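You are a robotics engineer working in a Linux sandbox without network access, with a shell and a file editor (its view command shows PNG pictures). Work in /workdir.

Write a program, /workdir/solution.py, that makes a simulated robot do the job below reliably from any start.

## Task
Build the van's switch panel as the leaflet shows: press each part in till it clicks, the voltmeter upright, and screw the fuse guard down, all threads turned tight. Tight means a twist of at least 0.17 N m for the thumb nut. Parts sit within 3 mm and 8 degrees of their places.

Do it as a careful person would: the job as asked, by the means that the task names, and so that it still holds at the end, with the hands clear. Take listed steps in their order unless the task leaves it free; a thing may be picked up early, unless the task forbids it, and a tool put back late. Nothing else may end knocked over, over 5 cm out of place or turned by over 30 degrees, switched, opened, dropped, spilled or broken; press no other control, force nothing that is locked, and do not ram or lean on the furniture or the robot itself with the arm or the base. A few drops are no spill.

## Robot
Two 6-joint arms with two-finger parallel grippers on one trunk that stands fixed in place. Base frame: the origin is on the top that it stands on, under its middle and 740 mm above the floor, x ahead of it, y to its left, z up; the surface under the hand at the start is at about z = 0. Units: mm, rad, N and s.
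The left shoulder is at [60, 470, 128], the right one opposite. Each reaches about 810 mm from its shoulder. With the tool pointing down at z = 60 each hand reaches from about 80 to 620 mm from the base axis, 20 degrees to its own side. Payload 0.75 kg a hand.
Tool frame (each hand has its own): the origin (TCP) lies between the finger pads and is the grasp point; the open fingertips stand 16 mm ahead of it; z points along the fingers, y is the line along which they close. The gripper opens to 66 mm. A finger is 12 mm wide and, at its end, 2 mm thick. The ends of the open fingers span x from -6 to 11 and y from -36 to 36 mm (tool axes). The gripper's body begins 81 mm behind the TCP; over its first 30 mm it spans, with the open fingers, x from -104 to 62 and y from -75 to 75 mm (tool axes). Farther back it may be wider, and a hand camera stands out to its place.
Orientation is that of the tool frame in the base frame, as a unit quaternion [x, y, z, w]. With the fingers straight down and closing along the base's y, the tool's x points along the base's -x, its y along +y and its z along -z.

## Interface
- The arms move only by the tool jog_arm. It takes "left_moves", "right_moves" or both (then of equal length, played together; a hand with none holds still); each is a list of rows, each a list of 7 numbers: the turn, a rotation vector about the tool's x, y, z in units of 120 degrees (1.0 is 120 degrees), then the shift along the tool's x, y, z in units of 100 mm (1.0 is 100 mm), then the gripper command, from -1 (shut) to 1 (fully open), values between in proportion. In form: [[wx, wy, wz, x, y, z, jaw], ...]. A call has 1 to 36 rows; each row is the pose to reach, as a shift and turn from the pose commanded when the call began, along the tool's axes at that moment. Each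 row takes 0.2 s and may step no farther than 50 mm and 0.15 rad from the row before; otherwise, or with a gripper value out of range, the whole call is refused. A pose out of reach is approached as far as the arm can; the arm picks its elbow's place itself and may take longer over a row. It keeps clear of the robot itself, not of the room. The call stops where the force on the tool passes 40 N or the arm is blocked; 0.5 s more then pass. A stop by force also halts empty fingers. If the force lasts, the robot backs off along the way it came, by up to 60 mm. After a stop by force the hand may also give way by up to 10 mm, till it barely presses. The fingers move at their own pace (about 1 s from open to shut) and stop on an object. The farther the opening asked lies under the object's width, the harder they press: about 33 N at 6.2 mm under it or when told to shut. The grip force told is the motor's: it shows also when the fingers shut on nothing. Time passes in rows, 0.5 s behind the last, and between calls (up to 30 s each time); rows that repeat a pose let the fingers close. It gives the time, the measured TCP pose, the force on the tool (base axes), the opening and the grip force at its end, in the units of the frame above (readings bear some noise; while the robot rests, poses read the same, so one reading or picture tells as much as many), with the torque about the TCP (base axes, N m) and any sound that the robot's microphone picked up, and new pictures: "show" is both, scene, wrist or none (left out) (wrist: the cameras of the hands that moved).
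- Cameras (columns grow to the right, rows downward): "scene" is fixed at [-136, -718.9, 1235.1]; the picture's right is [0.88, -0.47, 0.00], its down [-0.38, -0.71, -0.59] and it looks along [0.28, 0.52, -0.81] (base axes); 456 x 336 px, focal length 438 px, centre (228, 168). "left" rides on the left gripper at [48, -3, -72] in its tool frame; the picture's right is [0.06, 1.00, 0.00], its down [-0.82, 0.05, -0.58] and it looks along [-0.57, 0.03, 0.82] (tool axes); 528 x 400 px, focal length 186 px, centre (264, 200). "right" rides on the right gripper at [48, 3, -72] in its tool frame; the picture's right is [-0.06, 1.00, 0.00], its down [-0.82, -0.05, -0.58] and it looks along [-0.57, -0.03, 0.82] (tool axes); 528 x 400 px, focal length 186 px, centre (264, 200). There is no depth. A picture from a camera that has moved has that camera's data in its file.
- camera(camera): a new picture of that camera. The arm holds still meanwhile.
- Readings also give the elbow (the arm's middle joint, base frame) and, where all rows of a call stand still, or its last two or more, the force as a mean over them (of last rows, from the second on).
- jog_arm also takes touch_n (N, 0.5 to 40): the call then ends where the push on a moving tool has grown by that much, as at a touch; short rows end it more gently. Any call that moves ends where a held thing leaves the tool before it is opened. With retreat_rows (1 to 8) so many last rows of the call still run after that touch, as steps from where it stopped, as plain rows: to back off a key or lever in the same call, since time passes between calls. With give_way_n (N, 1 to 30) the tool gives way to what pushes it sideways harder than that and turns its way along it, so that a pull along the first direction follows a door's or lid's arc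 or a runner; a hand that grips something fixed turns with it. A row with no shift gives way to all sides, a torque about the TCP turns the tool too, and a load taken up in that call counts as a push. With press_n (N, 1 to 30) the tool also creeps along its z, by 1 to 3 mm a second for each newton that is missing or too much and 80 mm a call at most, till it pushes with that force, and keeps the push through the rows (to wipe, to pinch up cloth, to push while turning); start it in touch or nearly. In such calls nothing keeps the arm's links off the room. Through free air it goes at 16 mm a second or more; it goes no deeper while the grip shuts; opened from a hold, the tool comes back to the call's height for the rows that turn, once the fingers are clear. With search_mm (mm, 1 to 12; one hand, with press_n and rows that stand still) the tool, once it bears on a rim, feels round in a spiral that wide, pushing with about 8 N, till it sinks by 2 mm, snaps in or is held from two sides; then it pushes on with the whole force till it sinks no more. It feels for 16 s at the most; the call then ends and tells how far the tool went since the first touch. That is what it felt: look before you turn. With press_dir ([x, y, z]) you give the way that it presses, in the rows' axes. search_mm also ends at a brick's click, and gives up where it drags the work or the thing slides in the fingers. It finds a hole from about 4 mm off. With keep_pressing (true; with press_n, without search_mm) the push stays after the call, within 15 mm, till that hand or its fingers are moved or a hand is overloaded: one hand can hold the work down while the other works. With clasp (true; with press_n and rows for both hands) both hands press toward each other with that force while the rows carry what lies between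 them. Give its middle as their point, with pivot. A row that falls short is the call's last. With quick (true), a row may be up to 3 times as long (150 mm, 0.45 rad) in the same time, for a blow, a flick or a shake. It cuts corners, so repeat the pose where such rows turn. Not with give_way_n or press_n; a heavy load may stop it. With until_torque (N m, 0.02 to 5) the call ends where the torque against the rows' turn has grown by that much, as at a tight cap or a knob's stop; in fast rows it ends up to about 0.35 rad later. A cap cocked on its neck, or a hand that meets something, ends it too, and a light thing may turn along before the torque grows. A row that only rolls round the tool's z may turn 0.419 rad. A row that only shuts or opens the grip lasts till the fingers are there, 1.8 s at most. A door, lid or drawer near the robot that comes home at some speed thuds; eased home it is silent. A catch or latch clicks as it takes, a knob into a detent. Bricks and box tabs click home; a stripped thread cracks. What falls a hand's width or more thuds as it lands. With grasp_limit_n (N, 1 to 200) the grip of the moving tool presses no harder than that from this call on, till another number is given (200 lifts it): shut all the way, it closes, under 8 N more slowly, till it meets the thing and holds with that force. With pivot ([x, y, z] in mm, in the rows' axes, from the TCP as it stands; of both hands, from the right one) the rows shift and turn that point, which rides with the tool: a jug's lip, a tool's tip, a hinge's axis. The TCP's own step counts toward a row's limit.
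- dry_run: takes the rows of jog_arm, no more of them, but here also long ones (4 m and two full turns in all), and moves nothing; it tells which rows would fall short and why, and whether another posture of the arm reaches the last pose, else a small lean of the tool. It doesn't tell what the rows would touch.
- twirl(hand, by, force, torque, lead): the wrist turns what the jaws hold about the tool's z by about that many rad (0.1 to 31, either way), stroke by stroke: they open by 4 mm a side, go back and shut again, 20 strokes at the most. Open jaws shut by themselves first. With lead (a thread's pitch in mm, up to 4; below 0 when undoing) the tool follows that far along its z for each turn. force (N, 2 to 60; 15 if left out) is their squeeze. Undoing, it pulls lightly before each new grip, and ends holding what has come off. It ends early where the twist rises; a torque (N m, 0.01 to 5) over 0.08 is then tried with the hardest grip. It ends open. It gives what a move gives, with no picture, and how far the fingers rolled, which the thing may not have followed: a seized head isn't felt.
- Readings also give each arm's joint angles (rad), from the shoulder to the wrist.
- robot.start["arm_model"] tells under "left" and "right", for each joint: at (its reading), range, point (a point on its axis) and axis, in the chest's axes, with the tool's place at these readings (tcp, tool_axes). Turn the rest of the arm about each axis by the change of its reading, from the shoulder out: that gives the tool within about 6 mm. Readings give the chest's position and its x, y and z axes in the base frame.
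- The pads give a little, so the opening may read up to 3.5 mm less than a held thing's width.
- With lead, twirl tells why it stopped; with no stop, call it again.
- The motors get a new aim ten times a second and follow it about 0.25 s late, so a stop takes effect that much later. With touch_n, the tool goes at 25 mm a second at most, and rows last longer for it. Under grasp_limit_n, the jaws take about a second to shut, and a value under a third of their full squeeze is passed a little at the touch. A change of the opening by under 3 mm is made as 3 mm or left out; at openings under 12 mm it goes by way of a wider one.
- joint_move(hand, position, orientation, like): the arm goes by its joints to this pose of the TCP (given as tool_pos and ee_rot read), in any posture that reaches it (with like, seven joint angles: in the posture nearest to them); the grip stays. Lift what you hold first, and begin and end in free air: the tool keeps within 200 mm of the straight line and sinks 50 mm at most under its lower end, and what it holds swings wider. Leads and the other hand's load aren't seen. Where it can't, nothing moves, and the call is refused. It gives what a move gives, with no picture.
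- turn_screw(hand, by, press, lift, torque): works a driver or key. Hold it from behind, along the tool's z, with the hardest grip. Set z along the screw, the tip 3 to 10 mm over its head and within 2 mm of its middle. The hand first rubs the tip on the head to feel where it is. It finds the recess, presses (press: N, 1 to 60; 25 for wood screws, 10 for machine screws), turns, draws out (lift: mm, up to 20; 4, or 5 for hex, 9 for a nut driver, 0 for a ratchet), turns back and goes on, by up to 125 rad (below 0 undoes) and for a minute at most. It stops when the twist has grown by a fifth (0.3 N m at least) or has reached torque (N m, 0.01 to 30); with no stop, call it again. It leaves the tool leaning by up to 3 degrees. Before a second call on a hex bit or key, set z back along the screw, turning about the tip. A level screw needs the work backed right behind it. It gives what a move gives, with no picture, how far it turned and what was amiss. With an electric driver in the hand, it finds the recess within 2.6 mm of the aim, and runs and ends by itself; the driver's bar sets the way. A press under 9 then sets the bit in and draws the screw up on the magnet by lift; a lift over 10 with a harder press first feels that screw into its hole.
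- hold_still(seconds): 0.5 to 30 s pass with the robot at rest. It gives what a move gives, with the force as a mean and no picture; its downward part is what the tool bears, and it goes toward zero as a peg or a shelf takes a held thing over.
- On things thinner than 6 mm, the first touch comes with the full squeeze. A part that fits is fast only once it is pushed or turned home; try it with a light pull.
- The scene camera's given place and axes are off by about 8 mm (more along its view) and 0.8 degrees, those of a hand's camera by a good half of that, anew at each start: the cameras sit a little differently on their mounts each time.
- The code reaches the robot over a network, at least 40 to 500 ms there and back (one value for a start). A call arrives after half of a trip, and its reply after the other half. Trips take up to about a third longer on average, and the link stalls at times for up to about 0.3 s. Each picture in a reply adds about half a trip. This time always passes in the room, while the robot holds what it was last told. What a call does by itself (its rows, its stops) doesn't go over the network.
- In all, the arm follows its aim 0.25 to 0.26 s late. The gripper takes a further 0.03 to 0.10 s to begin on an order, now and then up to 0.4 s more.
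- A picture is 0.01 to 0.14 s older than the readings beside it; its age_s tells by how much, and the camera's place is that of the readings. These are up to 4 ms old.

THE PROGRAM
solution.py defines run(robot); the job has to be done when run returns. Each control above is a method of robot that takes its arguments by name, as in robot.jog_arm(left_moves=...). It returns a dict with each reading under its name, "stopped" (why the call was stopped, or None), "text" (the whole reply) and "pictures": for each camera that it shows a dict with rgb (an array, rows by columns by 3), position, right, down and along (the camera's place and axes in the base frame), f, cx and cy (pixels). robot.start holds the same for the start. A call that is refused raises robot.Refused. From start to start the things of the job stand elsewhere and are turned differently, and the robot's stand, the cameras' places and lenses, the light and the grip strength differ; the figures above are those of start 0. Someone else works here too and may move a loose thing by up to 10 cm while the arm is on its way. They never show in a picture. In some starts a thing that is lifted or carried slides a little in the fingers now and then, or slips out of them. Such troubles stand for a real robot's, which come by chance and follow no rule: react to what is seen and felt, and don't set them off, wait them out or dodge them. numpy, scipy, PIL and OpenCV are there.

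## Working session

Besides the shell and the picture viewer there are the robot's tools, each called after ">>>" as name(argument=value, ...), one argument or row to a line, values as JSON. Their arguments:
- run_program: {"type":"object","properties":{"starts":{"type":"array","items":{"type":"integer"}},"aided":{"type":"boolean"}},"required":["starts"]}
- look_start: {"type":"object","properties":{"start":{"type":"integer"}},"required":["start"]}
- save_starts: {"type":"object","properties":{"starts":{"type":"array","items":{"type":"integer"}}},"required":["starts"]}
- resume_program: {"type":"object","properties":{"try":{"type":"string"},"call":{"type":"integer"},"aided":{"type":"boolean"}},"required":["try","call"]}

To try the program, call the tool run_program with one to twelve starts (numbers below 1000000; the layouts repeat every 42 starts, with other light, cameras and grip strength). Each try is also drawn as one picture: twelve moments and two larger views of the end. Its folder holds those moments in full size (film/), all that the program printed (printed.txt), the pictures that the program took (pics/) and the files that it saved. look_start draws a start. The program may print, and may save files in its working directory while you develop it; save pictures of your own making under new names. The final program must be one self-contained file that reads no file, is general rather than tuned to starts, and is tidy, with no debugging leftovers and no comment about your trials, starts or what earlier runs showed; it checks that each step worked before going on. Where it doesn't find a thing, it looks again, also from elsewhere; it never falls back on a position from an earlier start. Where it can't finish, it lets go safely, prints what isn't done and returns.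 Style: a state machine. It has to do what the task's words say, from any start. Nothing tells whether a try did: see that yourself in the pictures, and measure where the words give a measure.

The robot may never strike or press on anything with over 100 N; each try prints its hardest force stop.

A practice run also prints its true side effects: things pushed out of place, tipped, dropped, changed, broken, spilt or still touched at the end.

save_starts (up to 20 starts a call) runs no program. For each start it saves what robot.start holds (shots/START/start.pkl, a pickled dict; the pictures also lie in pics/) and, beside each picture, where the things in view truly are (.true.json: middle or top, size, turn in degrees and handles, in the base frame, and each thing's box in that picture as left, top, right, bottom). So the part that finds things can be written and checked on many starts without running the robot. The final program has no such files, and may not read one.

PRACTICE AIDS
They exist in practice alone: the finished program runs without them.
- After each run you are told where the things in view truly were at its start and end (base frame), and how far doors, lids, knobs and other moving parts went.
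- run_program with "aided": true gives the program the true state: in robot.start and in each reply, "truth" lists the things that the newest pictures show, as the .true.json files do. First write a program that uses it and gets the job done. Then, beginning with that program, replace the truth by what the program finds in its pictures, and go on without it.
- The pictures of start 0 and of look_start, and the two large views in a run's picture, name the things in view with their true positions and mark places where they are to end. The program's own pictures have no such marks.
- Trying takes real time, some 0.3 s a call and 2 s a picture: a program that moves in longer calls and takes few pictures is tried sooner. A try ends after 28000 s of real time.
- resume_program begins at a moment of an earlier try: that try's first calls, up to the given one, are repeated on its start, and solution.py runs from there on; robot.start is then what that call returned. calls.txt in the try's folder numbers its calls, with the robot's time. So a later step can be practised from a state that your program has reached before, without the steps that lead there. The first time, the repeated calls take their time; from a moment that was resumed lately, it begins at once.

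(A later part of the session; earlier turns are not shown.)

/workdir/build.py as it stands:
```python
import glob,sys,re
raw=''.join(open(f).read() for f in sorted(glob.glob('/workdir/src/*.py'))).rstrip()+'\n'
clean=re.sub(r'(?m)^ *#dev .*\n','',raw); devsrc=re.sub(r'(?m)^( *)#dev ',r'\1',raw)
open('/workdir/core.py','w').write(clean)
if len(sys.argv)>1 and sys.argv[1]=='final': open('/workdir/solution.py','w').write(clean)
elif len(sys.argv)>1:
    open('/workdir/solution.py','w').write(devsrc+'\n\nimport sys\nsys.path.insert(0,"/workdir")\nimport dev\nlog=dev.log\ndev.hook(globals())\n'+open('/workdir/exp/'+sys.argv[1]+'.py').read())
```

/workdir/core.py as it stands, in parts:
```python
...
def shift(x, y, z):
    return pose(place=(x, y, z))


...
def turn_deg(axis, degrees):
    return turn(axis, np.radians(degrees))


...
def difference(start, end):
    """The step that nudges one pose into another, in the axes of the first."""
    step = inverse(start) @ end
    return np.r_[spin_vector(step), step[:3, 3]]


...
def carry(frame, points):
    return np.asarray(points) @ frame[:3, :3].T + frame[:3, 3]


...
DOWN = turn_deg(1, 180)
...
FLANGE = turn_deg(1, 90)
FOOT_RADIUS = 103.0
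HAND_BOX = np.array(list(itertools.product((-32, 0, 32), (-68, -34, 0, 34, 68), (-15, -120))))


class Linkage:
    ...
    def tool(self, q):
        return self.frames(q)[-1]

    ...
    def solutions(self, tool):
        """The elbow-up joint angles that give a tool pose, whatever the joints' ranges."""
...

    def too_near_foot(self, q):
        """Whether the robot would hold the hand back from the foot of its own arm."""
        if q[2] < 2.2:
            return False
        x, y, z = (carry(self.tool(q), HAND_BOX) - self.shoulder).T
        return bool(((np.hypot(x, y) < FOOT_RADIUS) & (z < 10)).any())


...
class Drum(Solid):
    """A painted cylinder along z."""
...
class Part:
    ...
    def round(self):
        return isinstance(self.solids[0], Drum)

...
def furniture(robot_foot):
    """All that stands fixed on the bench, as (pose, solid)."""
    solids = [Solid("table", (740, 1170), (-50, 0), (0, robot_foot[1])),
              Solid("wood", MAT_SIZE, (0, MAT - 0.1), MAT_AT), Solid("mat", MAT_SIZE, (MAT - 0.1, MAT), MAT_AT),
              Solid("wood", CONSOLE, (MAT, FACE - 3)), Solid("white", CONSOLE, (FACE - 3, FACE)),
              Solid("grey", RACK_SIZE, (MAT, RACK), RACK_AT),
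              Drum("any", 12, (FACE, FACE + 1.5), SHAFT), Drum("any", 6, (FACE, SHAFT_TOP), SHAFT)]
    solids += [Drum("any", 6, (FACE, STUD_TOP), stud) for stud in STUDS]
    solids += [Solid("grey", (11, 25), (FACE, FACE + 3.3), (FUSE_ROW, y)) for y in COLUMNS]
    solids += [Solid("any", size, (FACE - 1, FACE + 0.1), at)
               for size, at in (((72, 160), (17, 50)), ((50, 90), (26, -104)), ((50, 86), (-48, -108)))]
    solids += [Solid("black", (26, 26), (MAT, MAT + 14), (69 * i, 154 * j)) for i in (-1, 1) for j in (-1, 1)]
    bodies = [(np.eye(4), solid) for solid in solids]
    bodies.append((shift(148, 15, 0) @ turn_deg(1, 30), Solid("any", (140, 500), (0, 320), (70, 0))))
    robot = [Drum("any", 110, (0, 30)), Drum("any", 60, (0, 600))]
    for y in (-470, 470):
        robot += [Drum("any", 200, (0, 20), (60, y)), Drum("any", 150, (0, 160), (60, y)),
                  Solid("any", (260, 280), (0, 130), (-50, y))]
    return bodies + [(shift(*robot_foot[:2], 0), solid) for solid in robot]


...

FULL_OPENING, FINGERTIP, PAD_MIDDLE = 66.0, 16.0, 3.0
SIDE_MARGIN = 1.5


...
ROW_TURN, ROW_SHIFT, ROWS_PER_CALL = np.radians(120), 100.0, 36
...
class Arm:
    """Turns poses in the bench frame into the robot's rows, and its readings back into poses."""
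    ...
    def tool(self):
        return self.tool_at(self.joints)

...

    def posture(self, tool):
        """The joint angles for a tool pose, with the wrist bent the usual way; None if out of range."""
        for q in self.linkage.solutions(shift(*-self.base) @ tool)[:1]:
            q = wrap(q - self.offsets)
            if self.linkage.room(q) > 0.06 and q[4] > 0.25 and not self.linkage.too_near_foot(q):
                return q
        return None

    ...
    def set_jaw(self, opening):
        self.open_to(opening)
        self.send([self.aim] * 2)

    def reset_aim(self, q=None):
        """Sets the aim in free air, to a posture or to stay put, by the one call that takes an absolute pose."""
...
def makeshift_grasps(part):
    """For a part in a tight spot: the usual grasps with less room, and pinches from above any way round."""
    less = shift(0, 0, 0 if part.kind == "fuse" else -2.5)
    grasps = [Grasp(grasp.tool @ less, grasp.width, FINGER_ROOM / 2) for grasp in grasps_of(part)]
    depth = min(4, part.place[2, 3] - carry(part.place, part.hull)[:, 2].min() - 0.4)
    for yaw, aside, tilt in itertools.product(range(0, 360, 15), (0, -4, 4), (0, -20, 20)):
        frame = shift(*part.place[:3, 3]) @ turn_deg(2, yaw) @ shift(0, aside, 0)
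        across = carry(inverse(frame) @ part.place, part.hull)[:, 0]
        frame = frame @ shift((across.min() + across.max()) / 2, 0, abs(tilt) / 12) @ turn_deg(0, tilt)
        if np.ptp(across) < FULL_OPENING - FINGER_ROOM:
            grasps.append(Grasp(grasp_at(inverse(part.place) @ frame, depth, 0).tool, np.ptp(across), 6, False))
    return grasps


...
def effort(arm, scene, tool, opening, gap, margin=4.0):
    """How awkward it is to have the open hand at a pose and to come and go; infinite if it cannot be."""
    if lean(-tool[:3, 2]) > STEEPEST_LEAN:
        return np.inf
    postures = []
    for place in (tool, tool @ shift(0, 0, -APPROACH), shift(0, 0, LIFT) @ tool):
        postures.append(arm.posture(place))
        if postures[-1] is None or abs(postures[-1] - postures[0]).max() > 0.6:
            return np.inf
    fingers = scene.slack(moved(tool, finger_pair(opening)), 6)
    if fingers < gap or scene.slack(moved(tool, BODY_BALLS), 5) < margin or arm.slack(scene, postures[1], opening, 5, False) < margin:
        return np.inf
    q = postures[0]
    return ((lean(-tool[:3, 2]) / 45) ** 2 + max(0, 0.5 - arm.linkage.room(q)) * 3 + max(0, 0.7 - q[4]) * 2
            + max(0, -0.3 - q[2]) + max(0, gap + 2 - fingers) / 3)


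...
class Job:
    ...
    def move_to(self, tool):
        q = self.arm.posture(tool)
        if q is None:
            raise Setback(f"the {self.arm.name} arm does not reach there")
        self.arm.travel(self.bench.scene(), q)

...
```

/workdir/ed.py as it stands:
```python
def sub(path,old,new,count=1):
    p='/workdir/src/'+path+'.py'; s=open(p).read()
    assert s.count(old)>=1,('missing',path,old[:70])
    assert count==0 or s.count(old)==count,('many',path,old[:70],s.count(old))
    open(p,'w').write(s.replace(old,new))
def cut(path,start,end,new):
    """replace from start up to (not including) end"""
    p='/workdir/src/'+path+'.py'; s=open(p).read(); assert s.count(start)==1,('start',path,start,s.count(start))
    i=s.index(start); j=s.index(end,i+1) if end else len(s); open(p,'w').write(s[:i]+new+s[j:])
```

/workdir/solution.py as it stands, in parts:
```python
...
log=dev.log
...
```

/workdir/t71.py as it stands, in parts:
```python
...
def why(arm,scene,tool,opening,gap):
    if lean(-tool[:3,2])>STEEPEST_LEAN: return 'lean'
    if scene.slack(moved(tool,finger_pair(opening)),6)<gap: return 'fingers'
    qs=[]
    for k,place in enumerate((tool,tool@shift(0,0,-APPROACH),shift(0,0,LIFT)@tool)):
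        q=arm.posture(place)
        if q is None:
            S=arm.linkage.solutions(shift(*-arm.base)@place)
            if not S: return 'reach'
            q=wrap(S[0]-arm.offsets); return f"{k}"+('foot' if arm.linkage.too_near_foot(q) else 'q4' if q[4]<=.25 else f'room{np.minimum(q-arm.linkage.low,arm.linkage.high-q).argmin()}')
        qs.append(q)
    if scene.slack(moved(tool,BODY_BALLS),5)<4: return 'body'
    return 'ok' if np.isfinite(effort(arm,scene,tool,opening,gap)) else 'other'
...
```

```bash
cd /workdir && cat > exp/ko2.py <<'EOF'
import re
def run(robot):
    arm=Arm(robot,'right',[]); arm.base=np.zeros(3)
    sh=np.array([60,-470,0.])
    at=lambda r,z,l,yaw,b=0: shift(*sh)@turn_deg(2,b)@shift(r,0,z)@turn_deg(1,l)@turn_deg(2,yaw)@DOWN
    for opening in (66,26):
      for b,yaw in ((0,0),(0,40),(0,90),(0,180),(40,0),(40,-40),(40,140),(40,90)):
        q=arm.posture(at(260,110,0,yaw-1e-3*(yaw==180)*9000,b)); arm.reset_aim(q); arm.set_jaw(opening); start=arm.linkage.tool(q); out=[]
        for z,l in ((17,0),(17,20),(17,40),(50,0)):
            lo,hi=90,218
            for _ in range(6):
                r=(lo+hi)/2; d=difference(start,at(r,z,l,yaw-9*(yaw==180),b))
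                t=robot.dry_run(right_moves=[np.r_[d[:3]/ROW_TURN,d[3:]/ROW_SHIFT,arm.jaw].tolist()])['text']
                if 'every row' in t: hi=r
                else: lo=r
            mine=next(r for r in range(90,260,2) if (s:=arm.linkage.solutions(at(r,z,l,yaw-9*(yaw==180),b))) and not arm.linkage.too_near_foot(s[0]))
            out.append((round(hi),mine))
        log('open',round(arm.opening),'b',b,'yaw',yaw,out)
EOF
python3 build.py ko2
```

```text
(no output)
```

>>> run_program(
  starts=[2],
  aided=true,
)

```text
start 2: the program ran to its end; ended at 127 s after 416 calls; force stops 0; side effects: none; picture: runs/028_start2/film.png
truly, at the start (base frame, mm): fuse guard middle [405.0, -330.0, 18.0], turned -88.0 degrees; rocker module middle [206.0, -40.0, 21.0], turned 111.0 degrees; rocker module middle [195.0, 183.0, 20.0], turned -168.0 degrees; rocker module middle [303.0, 280.0, 21.0], turned -175.0 degrees; rocker module middle [255.0, 424.0, 17.0], turned 101.0 degrees; blade fuse middle [467.0, 233.0, 12.0], turned -54.0 degrees; blade fuse middle [395.0, 378.0, 12.0], turned 118.0 degrees; blade fuse middle [381.0, 278.0, 12.0], turned -102.0 degrees; blade fuse middle [400.0, 207.0, 12.0], turned -24.0 degrees; voltmeter middle [267.0, -303.0, 26.0], turned -16.0 degrees; charging module middle [333.0, -322.0, 26.0], turned 10.0 degrees; outlet module middle [193.0, -298.0, 26.0], turned 95.0 degrees; dimmer knob middle [238.0, -226.0, 17.0], turned 5.0 degrees; thumb nut middle [225.0, -166.0, 16.0], turned -131.0 degrees; thumb nut middle [198.0, -115.0, 16.0], turned -90.0 degrees; switch console middle [340.0, -20.0, 45.0], turned -90.0 degrees
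truly, at the end (base frame, mm): fuse guard middle [405.0, -330.0, 18.0], turned -88.0 degrees; rocker module middle [206.0, -40.0, 21.0], turned 111.0 degrees; rocker module middle [195.0, 183.0, 20.0], turned -168.0 degrees; rocker module middle [303.0, 280.0, 21.0], turned -175.0 degrees; rocker module middle [255.0, 424.0, 17.0], turned 101.0 degrees; blade fuse middle [467.0, 233.0, 12.0], turned -54.0 degrees; blade fuse middle [395.0, 378.0, 12.0], turned 118.0 degrees; blade fuse middle [381.0, 278.0, 12.0], turned -102.0 degrees; blade fuse middle [400.0, 207.0, 12.0], turned -24.0 degrees; voltmeter middle [267.0, -303.0, 26.0], turned -16.0 degrees; charging module middle [333.0, -322.0, 26.0], turned 10.0 degrees; outlet module middle [193.0, -298.0, 26.0], turned 95.0 degrees; dimmer knob middle [238.0, -226.0, 17.0], turned 5.0 degrees; thumb nut middle [225.0, -166.0, 16.0], turned -131.0 degrees; thumb nut middle [198.0, -115.0, 16.0], turned -90.0 degrees; switch console middle [340.0, -20.0, 45.0], turned -90.0 degrees
```

```bash
cd /workdir && cat runs/028*/log.txt
```

```text
open 66 b 0 yaw 0 [(136, 136), (118, 128), (114, 118), (126, 136)]
open 66 b 0 yaw 40 [(168, 168), (148, 158), (138, 142), (158, 168)]
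open 66 b 0 yaw 90 [(170, 172), (152, 162), (144, 146), (168, 172)]
open 66 b 0 yaw 180 [(158, 136), (124, 130), (118, 118), (136, 136)]
open 66 b 40 yaw 0 [(134, 136), (118, 128), (112, 118), (126, 136)]
open 66 b 40 yaw -40 [(172, 168), (152, 158), (142, 142), (160, 168)]
open 66 b 40 yaw 140 [(172, 168), (152, 158), (138, 142), (162, 168)]
open 66 b 40 yaw 90 [(178, 172), (158, 162), (150, 146), (172, 172)]
open 26 b 0 yaw 0 [(138, 136), (120, 128), (114, 118), (128, 136)]
open 26 b 0 yaw 40 [(152, 168), (136, 158), (124, 142), (144, 168)]
open 26 b 0 yaw 90 [(150, 172), (134, 162), (126, 146), (146, 172)]
open 26 b 0 yaw 180 [(158, 136), (124, 130), (116, 118), (136, 136)]
open 26 b 40 yaw 0 [(142, 136), (124, 128), (118, 118), (132, 136)]
open 26 b 40 yaw -40 [(162, 168), (144, 158), (132, 142), (152, 168)]
open 26 b 40 yaw 140 [(162, 168), (142, 158), (130, 142), (154, 168)]
open 26 b 40 yaw 90 [(158, 172), (140, 162), (132, 146), (152, 172)]
```

```bash
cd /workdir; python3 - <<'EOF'
from ed import *
sub('a_base','''FOOT_RADIUS = 103.0
HAND_BOX = np.array(list(itertools.product((-32, 0, 32), (-68, -34, 0, 34, 68), (-15, -120))))
''','''FULL_OPENING, FINGERTIP, PAD_MIDDLE = 66.0, 16.0, 3.0
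FINGER_BOX = np.array([(x, y, -47) for x in (-32, 0, 32) for y in (0, 17, 35)] + [(-3, 3, 16), (9, 3, 16)])
''')
cut('a_base','    def too_near_foot',None,'''    def too_near_foot(self, q, opening):
        """Whether the robot would hold the fingers back from the eight-sided foot of their own arm."""
        if q[2] < 2.2:
            return False
        finger = FINGER_BOX + (0, opening / 2, 0)
        x, y, z = (carry(self.tool(q), np.vstack([finger, finger * (1, -1, 1)])) - self.shoulder).T
        return bool(((np.hypot(x, y) < 104 + 8 * abs(np.sin(2 * np.arctan2(y, x)))) & (z < 10)).any())


''')
sub('c_scene','''FULL_OPENING, FINGERTIP, PAD_MIDDLE = 66.0, 16.0, 3.0
''','')
sub('b_kit','Drum("any", 150, (0, 160), (60, y))','Drum("any", 134, (0, 160), (60, y))')
sub('f_arm','def posture(self, tool):','def posture(self, tool, opening=FULL_OPENING):')
sub('f_arm','too_near_foot(q):','too_near_foot(q, opening):')
sub('h_plan','postures.append(arm.posture(place))','postures.append(arm.posture(place, opening))')
sub('j_job','q = self.arm.posture(tool)','q = self.arm.posture(tool, self.arm.opening - 2)')
sub('h_plan','(0, -4, 4), (0, -20, 20)):','(0, -4, 4), (0, -20, 20, -38, 38)):')
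EOF
python3 build.py; sed -i 's/q=arm.posture(place)/q=arm.posture(place,opening)/; s/too_near_foot(q)/too_near_foot(q,opening)/' t71.py; python3 t71.py "[4,8,35,7]" 2
```

```text
4 orange fuse [190. 466.   6.] 130 117 {'fingers': 295, '0foot': 58, 'ok': 5, 'body': 2}
4 orange fuse [190. 466.   6.] 130 117 {'fingers': 295, '0foot': 60, 'ok': 2, '0room5': 1, 'body': 2}
8 blue rocker [176. 389.  22.] 141 80 {'0foot': 162, 'fingers': 111, 'ok': 60, 'body': 9, '0room5': 17, '1foot': 1}
8 left nut [ 181. -437.   12.] 125 40 {'fingers': 323, 'ok': 10, '0foot': 15, 'body': 5, '0room5': 7}
8 blue rocker [176. 389.  22.] 141 80 {'0foot': 164, 'fingers': 111, 'ok': 58, 'body': 10, '0room5': 17}
8 left nut [ 181. -437.   12.] 125 40 {'fingers': 319, 'ok': 11, '0foot': 17, '0room5': 9, 'body': 4}
35 orange fuse [180. 371.   2.] 156 90 {'fingers': 341, '0foot': 17, 'ok': 2}
35 orange fuse [180. 371.   2.] 156 90 {'fingers': 341, '0foot': 16, 'ok': 3}
7 orange fuse [177. 403.   2.] 135 90 {'fingers': 313, '0foot': 33, '0room5': 7, 'body': 2, 'ok': 5}
7 orange fuse [177. 403.   2.] 135 90 {'fingers': 313, '0foot': 31, '0room5': 8, 'body': 3, 'ok': 5}
```

```bash
cd /workdir && ls && wc -l src/*.py
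```

```text
__pycache__
build.py
cal1.py
cal2.py
cal3.py
con.py
core.py
crop.py
dev.py
dial.pkl
ds.py
ed.py
exp
fing.py
fs.py
geo1.py
geo2.py
hh.py
kin.py
lag.py
lg.sh
meas.py
o1.txt
o2.txt
pics
pl.sh
plot.py
quads.pkl
rect.py
runs
sheet.py
shots
solution.py
src
src_v1
src_v2
src_v3
src_v4
src_v5
start0
stats.py
t1.py
t10.py
t11.py
t12.py
t13.py
t14.py
t2.py
t20.py
t21.py
t22.py
t3.py
t30.py
t31.py
t32.py
t4.py
t40.py
t5.py
t50.py
t51.py
t52.py
t6.py
t60.py
t61.py
t62.py
t63.py
t64.py
t65.py
t66.py
t67.py
t68.py
t7.py
t70.py
t71.py
t8.py
t9.py
templ0.png
view
vs.py
xlib.py
zs.py
   197 src/a_base.py
   257 src/b_kit.py
    72 src/c_scene.py
   202 src/d_view.py
   417 src/e_find.py
   183 src/e_survey.py
   352 src/f_arm.py
    86 src/g_look.py
   222 src/h_plan.py
   446 src/j_job.py
  2434 total
```

```bash
cd /workdir && cat src/j_job.py
```

```text
# ----------------------------------------------------------------------------------------------
# The job
# ----------------------------------------------------------------------------------------------

HOVER = 6.0
SETBACKS_PER_PART, MOVES_PER_PART = 14, 14
DIAL_TOLERANCE = 4.0
STROKES, NUT_OPENING = 22, 35.0
# Twists as the wrist reads them, its own friction included: a nut has seated, it is tight, it is amply so.
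SNUG, TIGHT, AMPLY_TIGHT = 0.14, 0.23, 0.3


class Job:
    """The state machine: each state is a method that does one step and gives the next state."""

    def __init__(self, robot):
        self.robot = robot
        self.sounds = []
        self.arms = [Arm(robot, name, self.sounds) for name in ("left", "right")]
        self.bench = None
        self.part = None
        self.grasp = None
        self.goal = None
        self.insertions = self.fastenings = 0
        self.setbacks, self.moves, self.surveys = Counter(), Counter(), Counter()

    def run(self, state):
        while state is not None:
            #dev dev.state(self, state)
            try:
                state = state()
            except (Setback, self.robot.Refused) as trouble:
                print(f"{self.part.name if self.part else 'getting ready'}: {trouble}")
                #dev log('SETBACK', trouble)
                self.setbacks[self.part] += 1
                state = self.recover if self.setbacks[self.part] < SETBACKS_PER_PART + 6 else self.report

    # -- helpers

    def hopeless(self):
        return self.setbacks[self.part] >= SETBACKS_PER_PART or self.moves[self.part] >= MOVES_PER_PART

    def park(self, arm):
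        if np.abs(arm.joints - arm.parked()).max() > 0.1:
            arm.travel(self.bench.scene(), arm.parked())

    def use(self, arm):
        """Makes an arm the working one, with the other out of its way."""
        if arm is not self.arm:
            self.park(self.arm)
        self.arm = arm

    def handiest(self, tools, opening):
        """Of some tool poses, the one that an arm takes with least effort; that arm becomes the working one."""
        scene = self.bench.scene(self.part)
        way = easiest((effort(arm, scene, tool, opening, 0) + length(difference(arm.tool, tool)[:3]) / 4 + (arm is not self.arm), arm, tool)
                      for arm in self.arms for tool in tools)
        if way is None:
            raise Setback("no hand reaches it in its seat")
        self.use(way[1])
        return way[2]

    def look(self):
        return Look(self.arm.look(), self.bench.scene(self.part), glare=True)

    def move_to(self, tool):
        q = self.arm.posture(tool, self.arm.opening - 2)
        if q is None:
            raise Setback(f"the {self.arm.name} arm does not reach there")
        self.arm.travel(self.bench.scene(), q)

    def hold(self, grasp):
        """Notes how the part is held, or with None that the hand is empty."""
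        self.grasp = grasp
        self.arm.load = np.zeros((0, 4)) if grasp is None else moved(inverse(grasp.tool), self.part.balls)

    def held_place(self):
        return self.arm.tool @ inverse(self.grasp.tool)

    def at_goal(self, height, angle=0.0):
        """The tool pose that holds the part at a height above its goal, screwed on by an angle."""
        return shift(0, 0, height) @ self.goal @ turn(2, -angle) @ self.grasp.tool

    def holding(self):
        return self.grasp is not None and self.arm.opening > 3

    def check_grip(self, look):
        """Sees how the part now lies in the hand; tells whether that is much as it was."""
        part, expected = self.part, self.held_place()
        if not self.holding():
            raise Setback("it has left the fingers")
        place, quality = fit_in_hand(part, expected, look)
        #dev dev.fit('hand', part, place, look, quality, difference(expected, place), self.arm.opening)
        square = self.grasp.square and abs(self.arm.opening - self.grasp.width) < 2.5
        place = place if quality > FAINT_FIT else expected
        self.hold(replace(self.grasp, tool=inverse(place) @ look.view.tool, square=square))
        if part.name == "voltmeter":
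            dial = read_dial(part, place, [look])
            part.dial = part.dial if dial is None else dial
            #dev log('dial', dial)
        change = difference(expected, place)
        return length(change[:3]) < 0.1 and length(change[3:]) < 4

    def let_go(self):
        """Opens the fingers without a jolt and draws them back."""
        arm = self.arm
        arm.relax()
        self.part.place = self.held_place()
        arm.set_jaw(max(arm.opening, self.grasp.width) + self.grasp.room)
        self.hold(None)
        arm.withdraw(-APPROACH * arm.tool[:3, 2])

    # -- getting ready

    def calibrate(self):
        for arm in self.arms:
            arm.reset_aim(arm.parked())
        for arm in self.arms:
            self.arm = arm
            calibrate_on_console(arm)
            arm.follow(arm.swing(arm.joints, arm.parked()))
            #dev log(arm.name, len(arm.sightings), np.degrees(arm.offsets), np.degrees(arm.mount_error[:3]), arm.mount_error[3:], arm.base)
        self.bench = Bench(np.mean([arm.base for arm in self.arms], axis=0))
        return self.survey

    def survey(self):
        """Looks over the bench: all of it at first, later until the part in turn is found."""
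        bench, part, looks = self.bench, self.part, []
        for arm in sorted(self.arms, key=lambda arm: arm is not self.arm):
            self.use(arm)
            arm.set_jaw(FULL_OPENING)
            postures = survey_postures(arm, self.surveys[part])
            looks += bench.looks([arm.travel(bench.scene(), q, look=True) for q in postures])
            if part is not None:
                bench.review(looks)
                bench.discover(looks, GOOD_FIT if self.surveys[part] == 0 else FAINT_FIT)
                if part.place is not None:
                    break
        if part is None:
            bench.discover(looks, GOOD_FIT)
        #dev dev.parts(bench)
        self.surveys[part] += 1
        return self.choose

    def choose(self):
        """Takes the next part in the leaflet's order."""
        self.part = part = next((part for part in self.bench.parts if not part.done), None)
        if part is None or self.hopeless():
            return self.finish
        if part.place is None:
            return self.survey if self.surveys[part] < 8 else self.finish
        return self.locate

    def locate(self):
        """Looks at the part from close by, and at what lies around it."""
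        bench, part, spot = self.bench, self.part, self.part.place[:3, 3]
        for arm in sorted(self.arms, key=lambda arm: -arm.side * spot[1] - 60 * (arm is self.arm)):
            postures = close_postures(arm, bench.scene(part), part)
            if len(postures) > 1:
                break
        self.use(arm)
        arm.set_jaw(FULL_OPENING)
        looks = bench.looks([arm.travel(bench.scene(), q, look=True) for q in postures])
        bench.review(looks, part)
        bench.confirm(part, looks)
        if part.place is None:
            bench.discover(looks, GOOD_FIT)
            raise Setback("it is not where it was seen")
        looks = bench.amid_others(part, looks)
        part.place, _ = fit_at_rest(part, part.place, looks)
        if part.name == "voltmeter":
            part.dial = read_dial(part, part.place, looks)
            #dev log('dial', part.dial)
        sunk = (part.place - part.seat)[2, 3] < min(3, part.leeway)
        return self.fasten() if self.ready_to_fasten() and (self.fastenings < 2 or sunk) else self.pick

    # -- handling a part

    def pick(self):
        part = self.part
        way = Planner(self.arms, self.bench, part).pick()
        if way is None:
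            raise Setback("there is no way to grip it")
        _, arm, grasp, part.place, part.dial = way
        #dev log('plan', round(way[0], 1), arm.name, 'tilt', round(grasp.tilt), 'lean', round(lean(-(part.place @ grasp.tool)[:3, 2])), grasp.square, grasp.room)
        self.use(arm)
        arm.set_jaw(grasp.width + grasp.room)
        self.move_to(part.place @ grasp.tool @ shift(0, 0, -APPROACH))
        look = self.look()
        place, quality = fit_at_rest(part, part.place, [look])
        #dev dev.fit('pre', part, place, look, quality, place[:3, 3] - part.place[:3, 3])
        if quality < GOOD_FIT - 0.03 * self.setbacks[part]:
            raise Setback("it does not lie as it did")
        part.place, tool = place, place @ grasp.tool
        part.picks.append(tool)
        arm.glide(tool @ shift(0, 0, -APPROACH + 6))
        arm.settle(tool @ shift(0, 0, -APPROACH + 6))
        arm.glide(tool, 6)
        if arm.miss(tool) < 5:
            arm.settle(tool, 1.2, 2)
        #dev log('at grasp', round(arm.miss(tool), 1), (arm.tool - tool)[:3, 3], arm.force)
        if arm.miss(tool) > 3:
            raise Setback("the fingers met something on their way")
        arm.set_jaw(0)
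        #dev log('closed', arm.opening, grasp.width, (arm.tool - tool)[:3, 3])
        if not 0.66 * grasp.width < arm.opening < grasp.width + 3:
            raise Setback("the fingers did not close on it")
        self.hold(replace(grasp, tool=grasp.tool @ nudge(difference(tool, arm.tool) * (0, 1, 0, 1, 0, 1))))
        part.place = None
        self.moves[part] += 1
        self.insertions = self.fastenings = 0
        self.sounds.clear()
        arm.glide(shift(0, 0, LIFT) @ tool, 6)
        return self.decide

    def decide(self):
        """With the part in the hand: to its seat, or down again for a better grasp."""
        part, arm = self.part, self.arm
        self.check_grip(self.look())
        planner = Planner(self.arms, self.bench, part, held=True)
        to_seat = None
        if (part.name != "voltmeter" or part.dial is not None) and self.insertions < 3 and not self.hopeless():
            to_seat = planner.seat_way(arm, self.grasp, part.dial)
        way = to_seat if to_seat and to_seat[0] < 5 else easiest(filter(None, [to_seat, planner.rest_way(arm, self.grasp)]))
        way = way or planner.makeshift_rest(arm, self.grasp)
        #dev log('decide', way and round(way[0], 1), way and way[1][:3, 3], way and lean(-(way[1] @ self.grasp.tool)[:3, 2]))
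        if way is None:
            raise Setback("there is no place for it")
        self.goal = way[1]
        return self.insert if way is to_seat else self.put_down

    def put_down(self):
        part, arm = self.part, self.arm
        self.move_to(self.at_goal(20))
        if not self.check_grip(self.look()) and not self.hopeless():
            raise Setback("it has shifted in the fingers")
        arm.glide(self.at_goal(0.3), 4)
        #dev log('put', (arm.tool - self.at_goal(0))[:3, 3], arm.force)
        self.let_go()
        part.place = settled(part, part.toppled(part.place))
        return self.choose

    def insert(self):
        """Holds the part over its seat, looks at both, and brings it in."""
        part, arm = self.part, self.arm
        self.insertions += 1
        if part.kind == "nut":
            self.goal = self.goal @ turn(2, arm.spare_roll(self.at_goal(part.leeway)))
        self.move_to(self.at_goal(part.entry + HOVER + 8))
        arm.glide(self.at_goal(part.entry + HOVER), 4)
        look = self.look()
        if not self.check_grip(look) or not self.grasp.square:
            raise Setback("it has shifted in the fingers")
        seat = part.seat @ turn_deg(2, -part.dial) if part.name == "voltmeter" else self.goal
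        error = console_error(look.including(part.bodies(self.held_place())), seat[:3, 3])
        #dev log('console', error)
        self.goal = shift(*error) @ seat
        if part.kind == "nut":
            return self.screw
        if part.kind == "fuse":
            self.land()
        elif self.feel_in() > part.halfway:
            raise Setback("it did not find its way in")
        if part.name == "voltmeter":
            self.set_upright()
        self.let_go()
        return self.inspect

    def lower(self, heights):
        """Lowers the part in line with its seat until it bears; gives the height at which it stays."""
        self.arm.glide(self.at_goal(self.part.entry + 3), 4)
        self.arm.settle(self.at_goal(self.part.entry + 3))
        return self.arm.lower(self.at_goal(0), heights)

    def land(self):
        """Sets a fuse on its clips or a nut on its thread, in steps so small that it is not forced askew."""
        return self.lower(self.part.leeway - np.arange(-1, 5.1, 1.2))

    def feel_in(self):
        """Lowers a part that fits loosely at first, and feels for its way in if it bears too early."""
        part = self.part
        height = self.lower([part.entry - 2.5, *np.arange(part.entry - 5, part.leeway, -4), part.leeway])
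        for _ in range(3 if part.kind == "guard" else 1):
            if height > part.halfway:
                self.arm.feel_in(4, 10)
                #dev dev.reply(self.arm, difference(self.goal, self.held_place()))
                self.check_grip(self.look())
                height = (self.held_place() - self.goal)[2, 3]
        return height

    def set_upright(self):
        """Turns the voltmeter in its hole until its scale is upright."""
        for _ in range(3):
            self.check_grip(self.look())
            askew = self.part.askew(self.held_place())
            #dev log('askew', askew)
            if abs(askew) < DIAL_TOLERANCE / 2:
                break
            self.arm.glide(self.held_place() @ turn_deg(2, -askew) @ self.grasp.tool)

    def inspect(self):
        """Looks at a part that was left standing in its seat."""
        part, look = self.part, self.look()
        place, quality = fit_at_seat(part, [look])
        #dev dev.fit('seat', part, place, look, quality, difference(part.seat, place))
        if quality < GOOD_FIT:
            return self.locate
        part.place = place
        if part.name == "voltmeter":
            part.dial = read_dial(part, place, [look])
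            #dev log('dial', part.dial)
        return self.fasten() if self.ready_to_fasten() else self.locate

    def ready_to_fasten(self):
        part = self.part
        if part.name == "voltmeter" and (part.dial is None or abs(part.askew(part.place)) > DIAL_TOLERANCE):
            return False
        return part.started

    def fasten(self):
        return {"guard": self.done, "nut": self.tighten}.get(self.part.kind, self.press)

    def press(self):
        """Pushes the part home with the closed fingertips, ever harder until it clicks."""
        part = self.part
        self.fastenings += 1
        top = shift(0, 0, part.half[2])
        home = self.handiest([part.seat @ turn_deg(2, angle) @ grasp_at(top, 0, 0).tool
                              for angle in alike_turns(part, part.seat)], 0)
        arm, aside = self.arm, (part.place @ top - part.seat @ top)[:2, 3]
        height = max((part.place - part.seat)[2, 3], part.leeway) + 3
        arm.open_to(0)
        self.move_to(shift(*aside, height + 14) @ home)
        arm.set_jaw(0)
        arm.glide(shift(*aside, height) @ home, 5)
        arm.settle(shift(*aside, height) @ home)
        force = 0.0
        while force < 45 and arm.force[2] < 30 + 4 * min(self.fastenings, 2) and height > -2:
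            arm.push([shift(*aside, max(height - 2, 0)) @ home] * 2, arm.tips, (max(force - 2, 0), force))
            drift, sunk, height = (arm.tool - home)[:2, 3], height - (arm.tool - home)[2, 3], (arm.tool - home)[2, 3]
            #dev log('push', force, (arm.tool - home)[:3, 3], aside, arm.force, arm.sounds)
            if "snap" in self.sounds and height < 1.5 and sunk < 0.5 or length(drift) > 6:
                break
            aside = np.clip(aside - 0.7 * (drift - np.clip(drift, -1, 1)), -5, 5)
            if sunk < 1:
                force += 4 if arm.force[2] < 24 else 2
        arm.relax()
        arm.withdraw((0, 0, APPROACH))
        if abs(height) > 2 or "snap" not in self.sounds and self.fastenings < 2:
            raise Setback("it did not click home")
        return self.done

    def screw(self):
        """Sets the nut on its stud, gives it most of a turn, and tries whether the thread holds it."""
        arm, height = self.arm, self.land()
        arm.push([self.at_goal(height - 0.5 - angle / (2 * np.pi), angle) for angle in np.linspace(0, STROKE, 45)],
                 self.goal[:3, 3], 3)
        #dev log('turned', (self.held_place() - self.goal)[:3, 3], arm.force, arm.twist)
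        height = (self.held_place() - self.goal)[2, 3]
        if arm.comes_free():
            raise Setback("the thread has not taken it")
        self.let_go()
        self.part.place = shift(0, 0, height) @ self.goal
        return self.tighten

    def regrip(self, tool):
        """Lets go of the nut, rolls the hand back and takes the nut anew."""
        arm = self.arm
        arm.relax()
        arm.set_jaw(NUT_OPENING)
        arm.roll(-arm.spare_roll(arm.tool))
        arm.glide(tool, 6)
        arm.settle(tool)
        arm.set_jaw(0)
        if abs(arm.opening - 2 * self.part.half[0]) > 4:
            raise Setback("the fingers did not close on it")

    def tighten(self):
        """Runs the nut down its stud stroke by stroke, and twists it tight once it has seated."""
        part = self.part
        self.fastenings += 1
        spot = shift(*part.place[:2, 3], part.seat[2, 3] + FINGERTIP - 1)
        tool = self.handiest([spot @ turn_deg(2, yaw) @ DOWN for yaw in range(0, 360, 45)], NUT_OPENING)
        arm, tool = self.arm, tool @ turn(2, -self.arm.spare_roll(tool))
        arm.set_jaw(NUT_OPENING)
        self.move_to(shift(0, 0, APPROACH) @ tool)
        twist, wanted = 0.0, AMPLY_TIGHT
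        for _ in range(STROKES):
            self.regrip(tool)
            if twist < SNUG:
                arm.roll(STROKE, 0.2, until_torque=0.12)
                twist = SNUG if arm.reply["stopped"] else arm.twist
                #dev log('stroke', arm.reply['stopped'], round(arm.twist, 2), round(arm.joints[5], 2), (arm.tool - tool)[:3, 3], arm.force, arm.sounds)
            elif (twist := arm.wrench(wanted)) >= wanted:
                arm.set_jaw(NUT_OPENING)
                arm.withdraw((0, 0, APPROACH))
                #dev dev.fit('tight', part, part.seat, self.look(), twist)
                return self.done
            elif twist > SNUG:
                wanted = max(wanted - 0.02, TIGHT)
        raise Setback("it has not come tight")

    def done(self):
        self.part.done, self.part.place = True, self.part.seat
        self.fastenings = 0
        self.sounds.clear()
        return self.choose

    # -- trouble and the end

    def recover(self):
        """Gets the hand clear, with the part if it still holds it and its seat does not."""
        part, arm = self.part, self.arm
        if self.bench is None:
            return self.calibrate if self.setbacks[None] < 3 else self.report
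        arm.relax()
        arm.pause(1.5)
        if self.grasp is not None:
            held = replace(part, place=self.held_place())
            if not self.holding():
                part.place, part.tumbled = held.place if held.started else settled(part, held.place), True
                self.hold(None)
            elif held.started and not arm.comes_free():
                self.let_go()
        if not self.holding() and arm.jaw == -1 and arm.opening > 3:
            arm.set_jaw(arm.opening + FINGER_ROOM)
        if arm.lowest(arm.joints) < FACE + 30:
            arm.withdraw((0, 0, LIFT) if self.holding() else -APPROACH * arm.tool[:3, 2])
        else:
            arm.reset_aim()
        return self.decide if self.holding() else self.choose

    def finish(self):
        for arm in self.arms:
            self.park(arm)
        return self.report

    def report(self):
        left = [part.name for part in (self.bench.parts if self.bench else kit()) if not part.done]
        print("Not done: " + ", ".join(left) if left else "The panel is built.")


def run(robot):
    job = Job(robot)
    job.run(job.calibrate)
```

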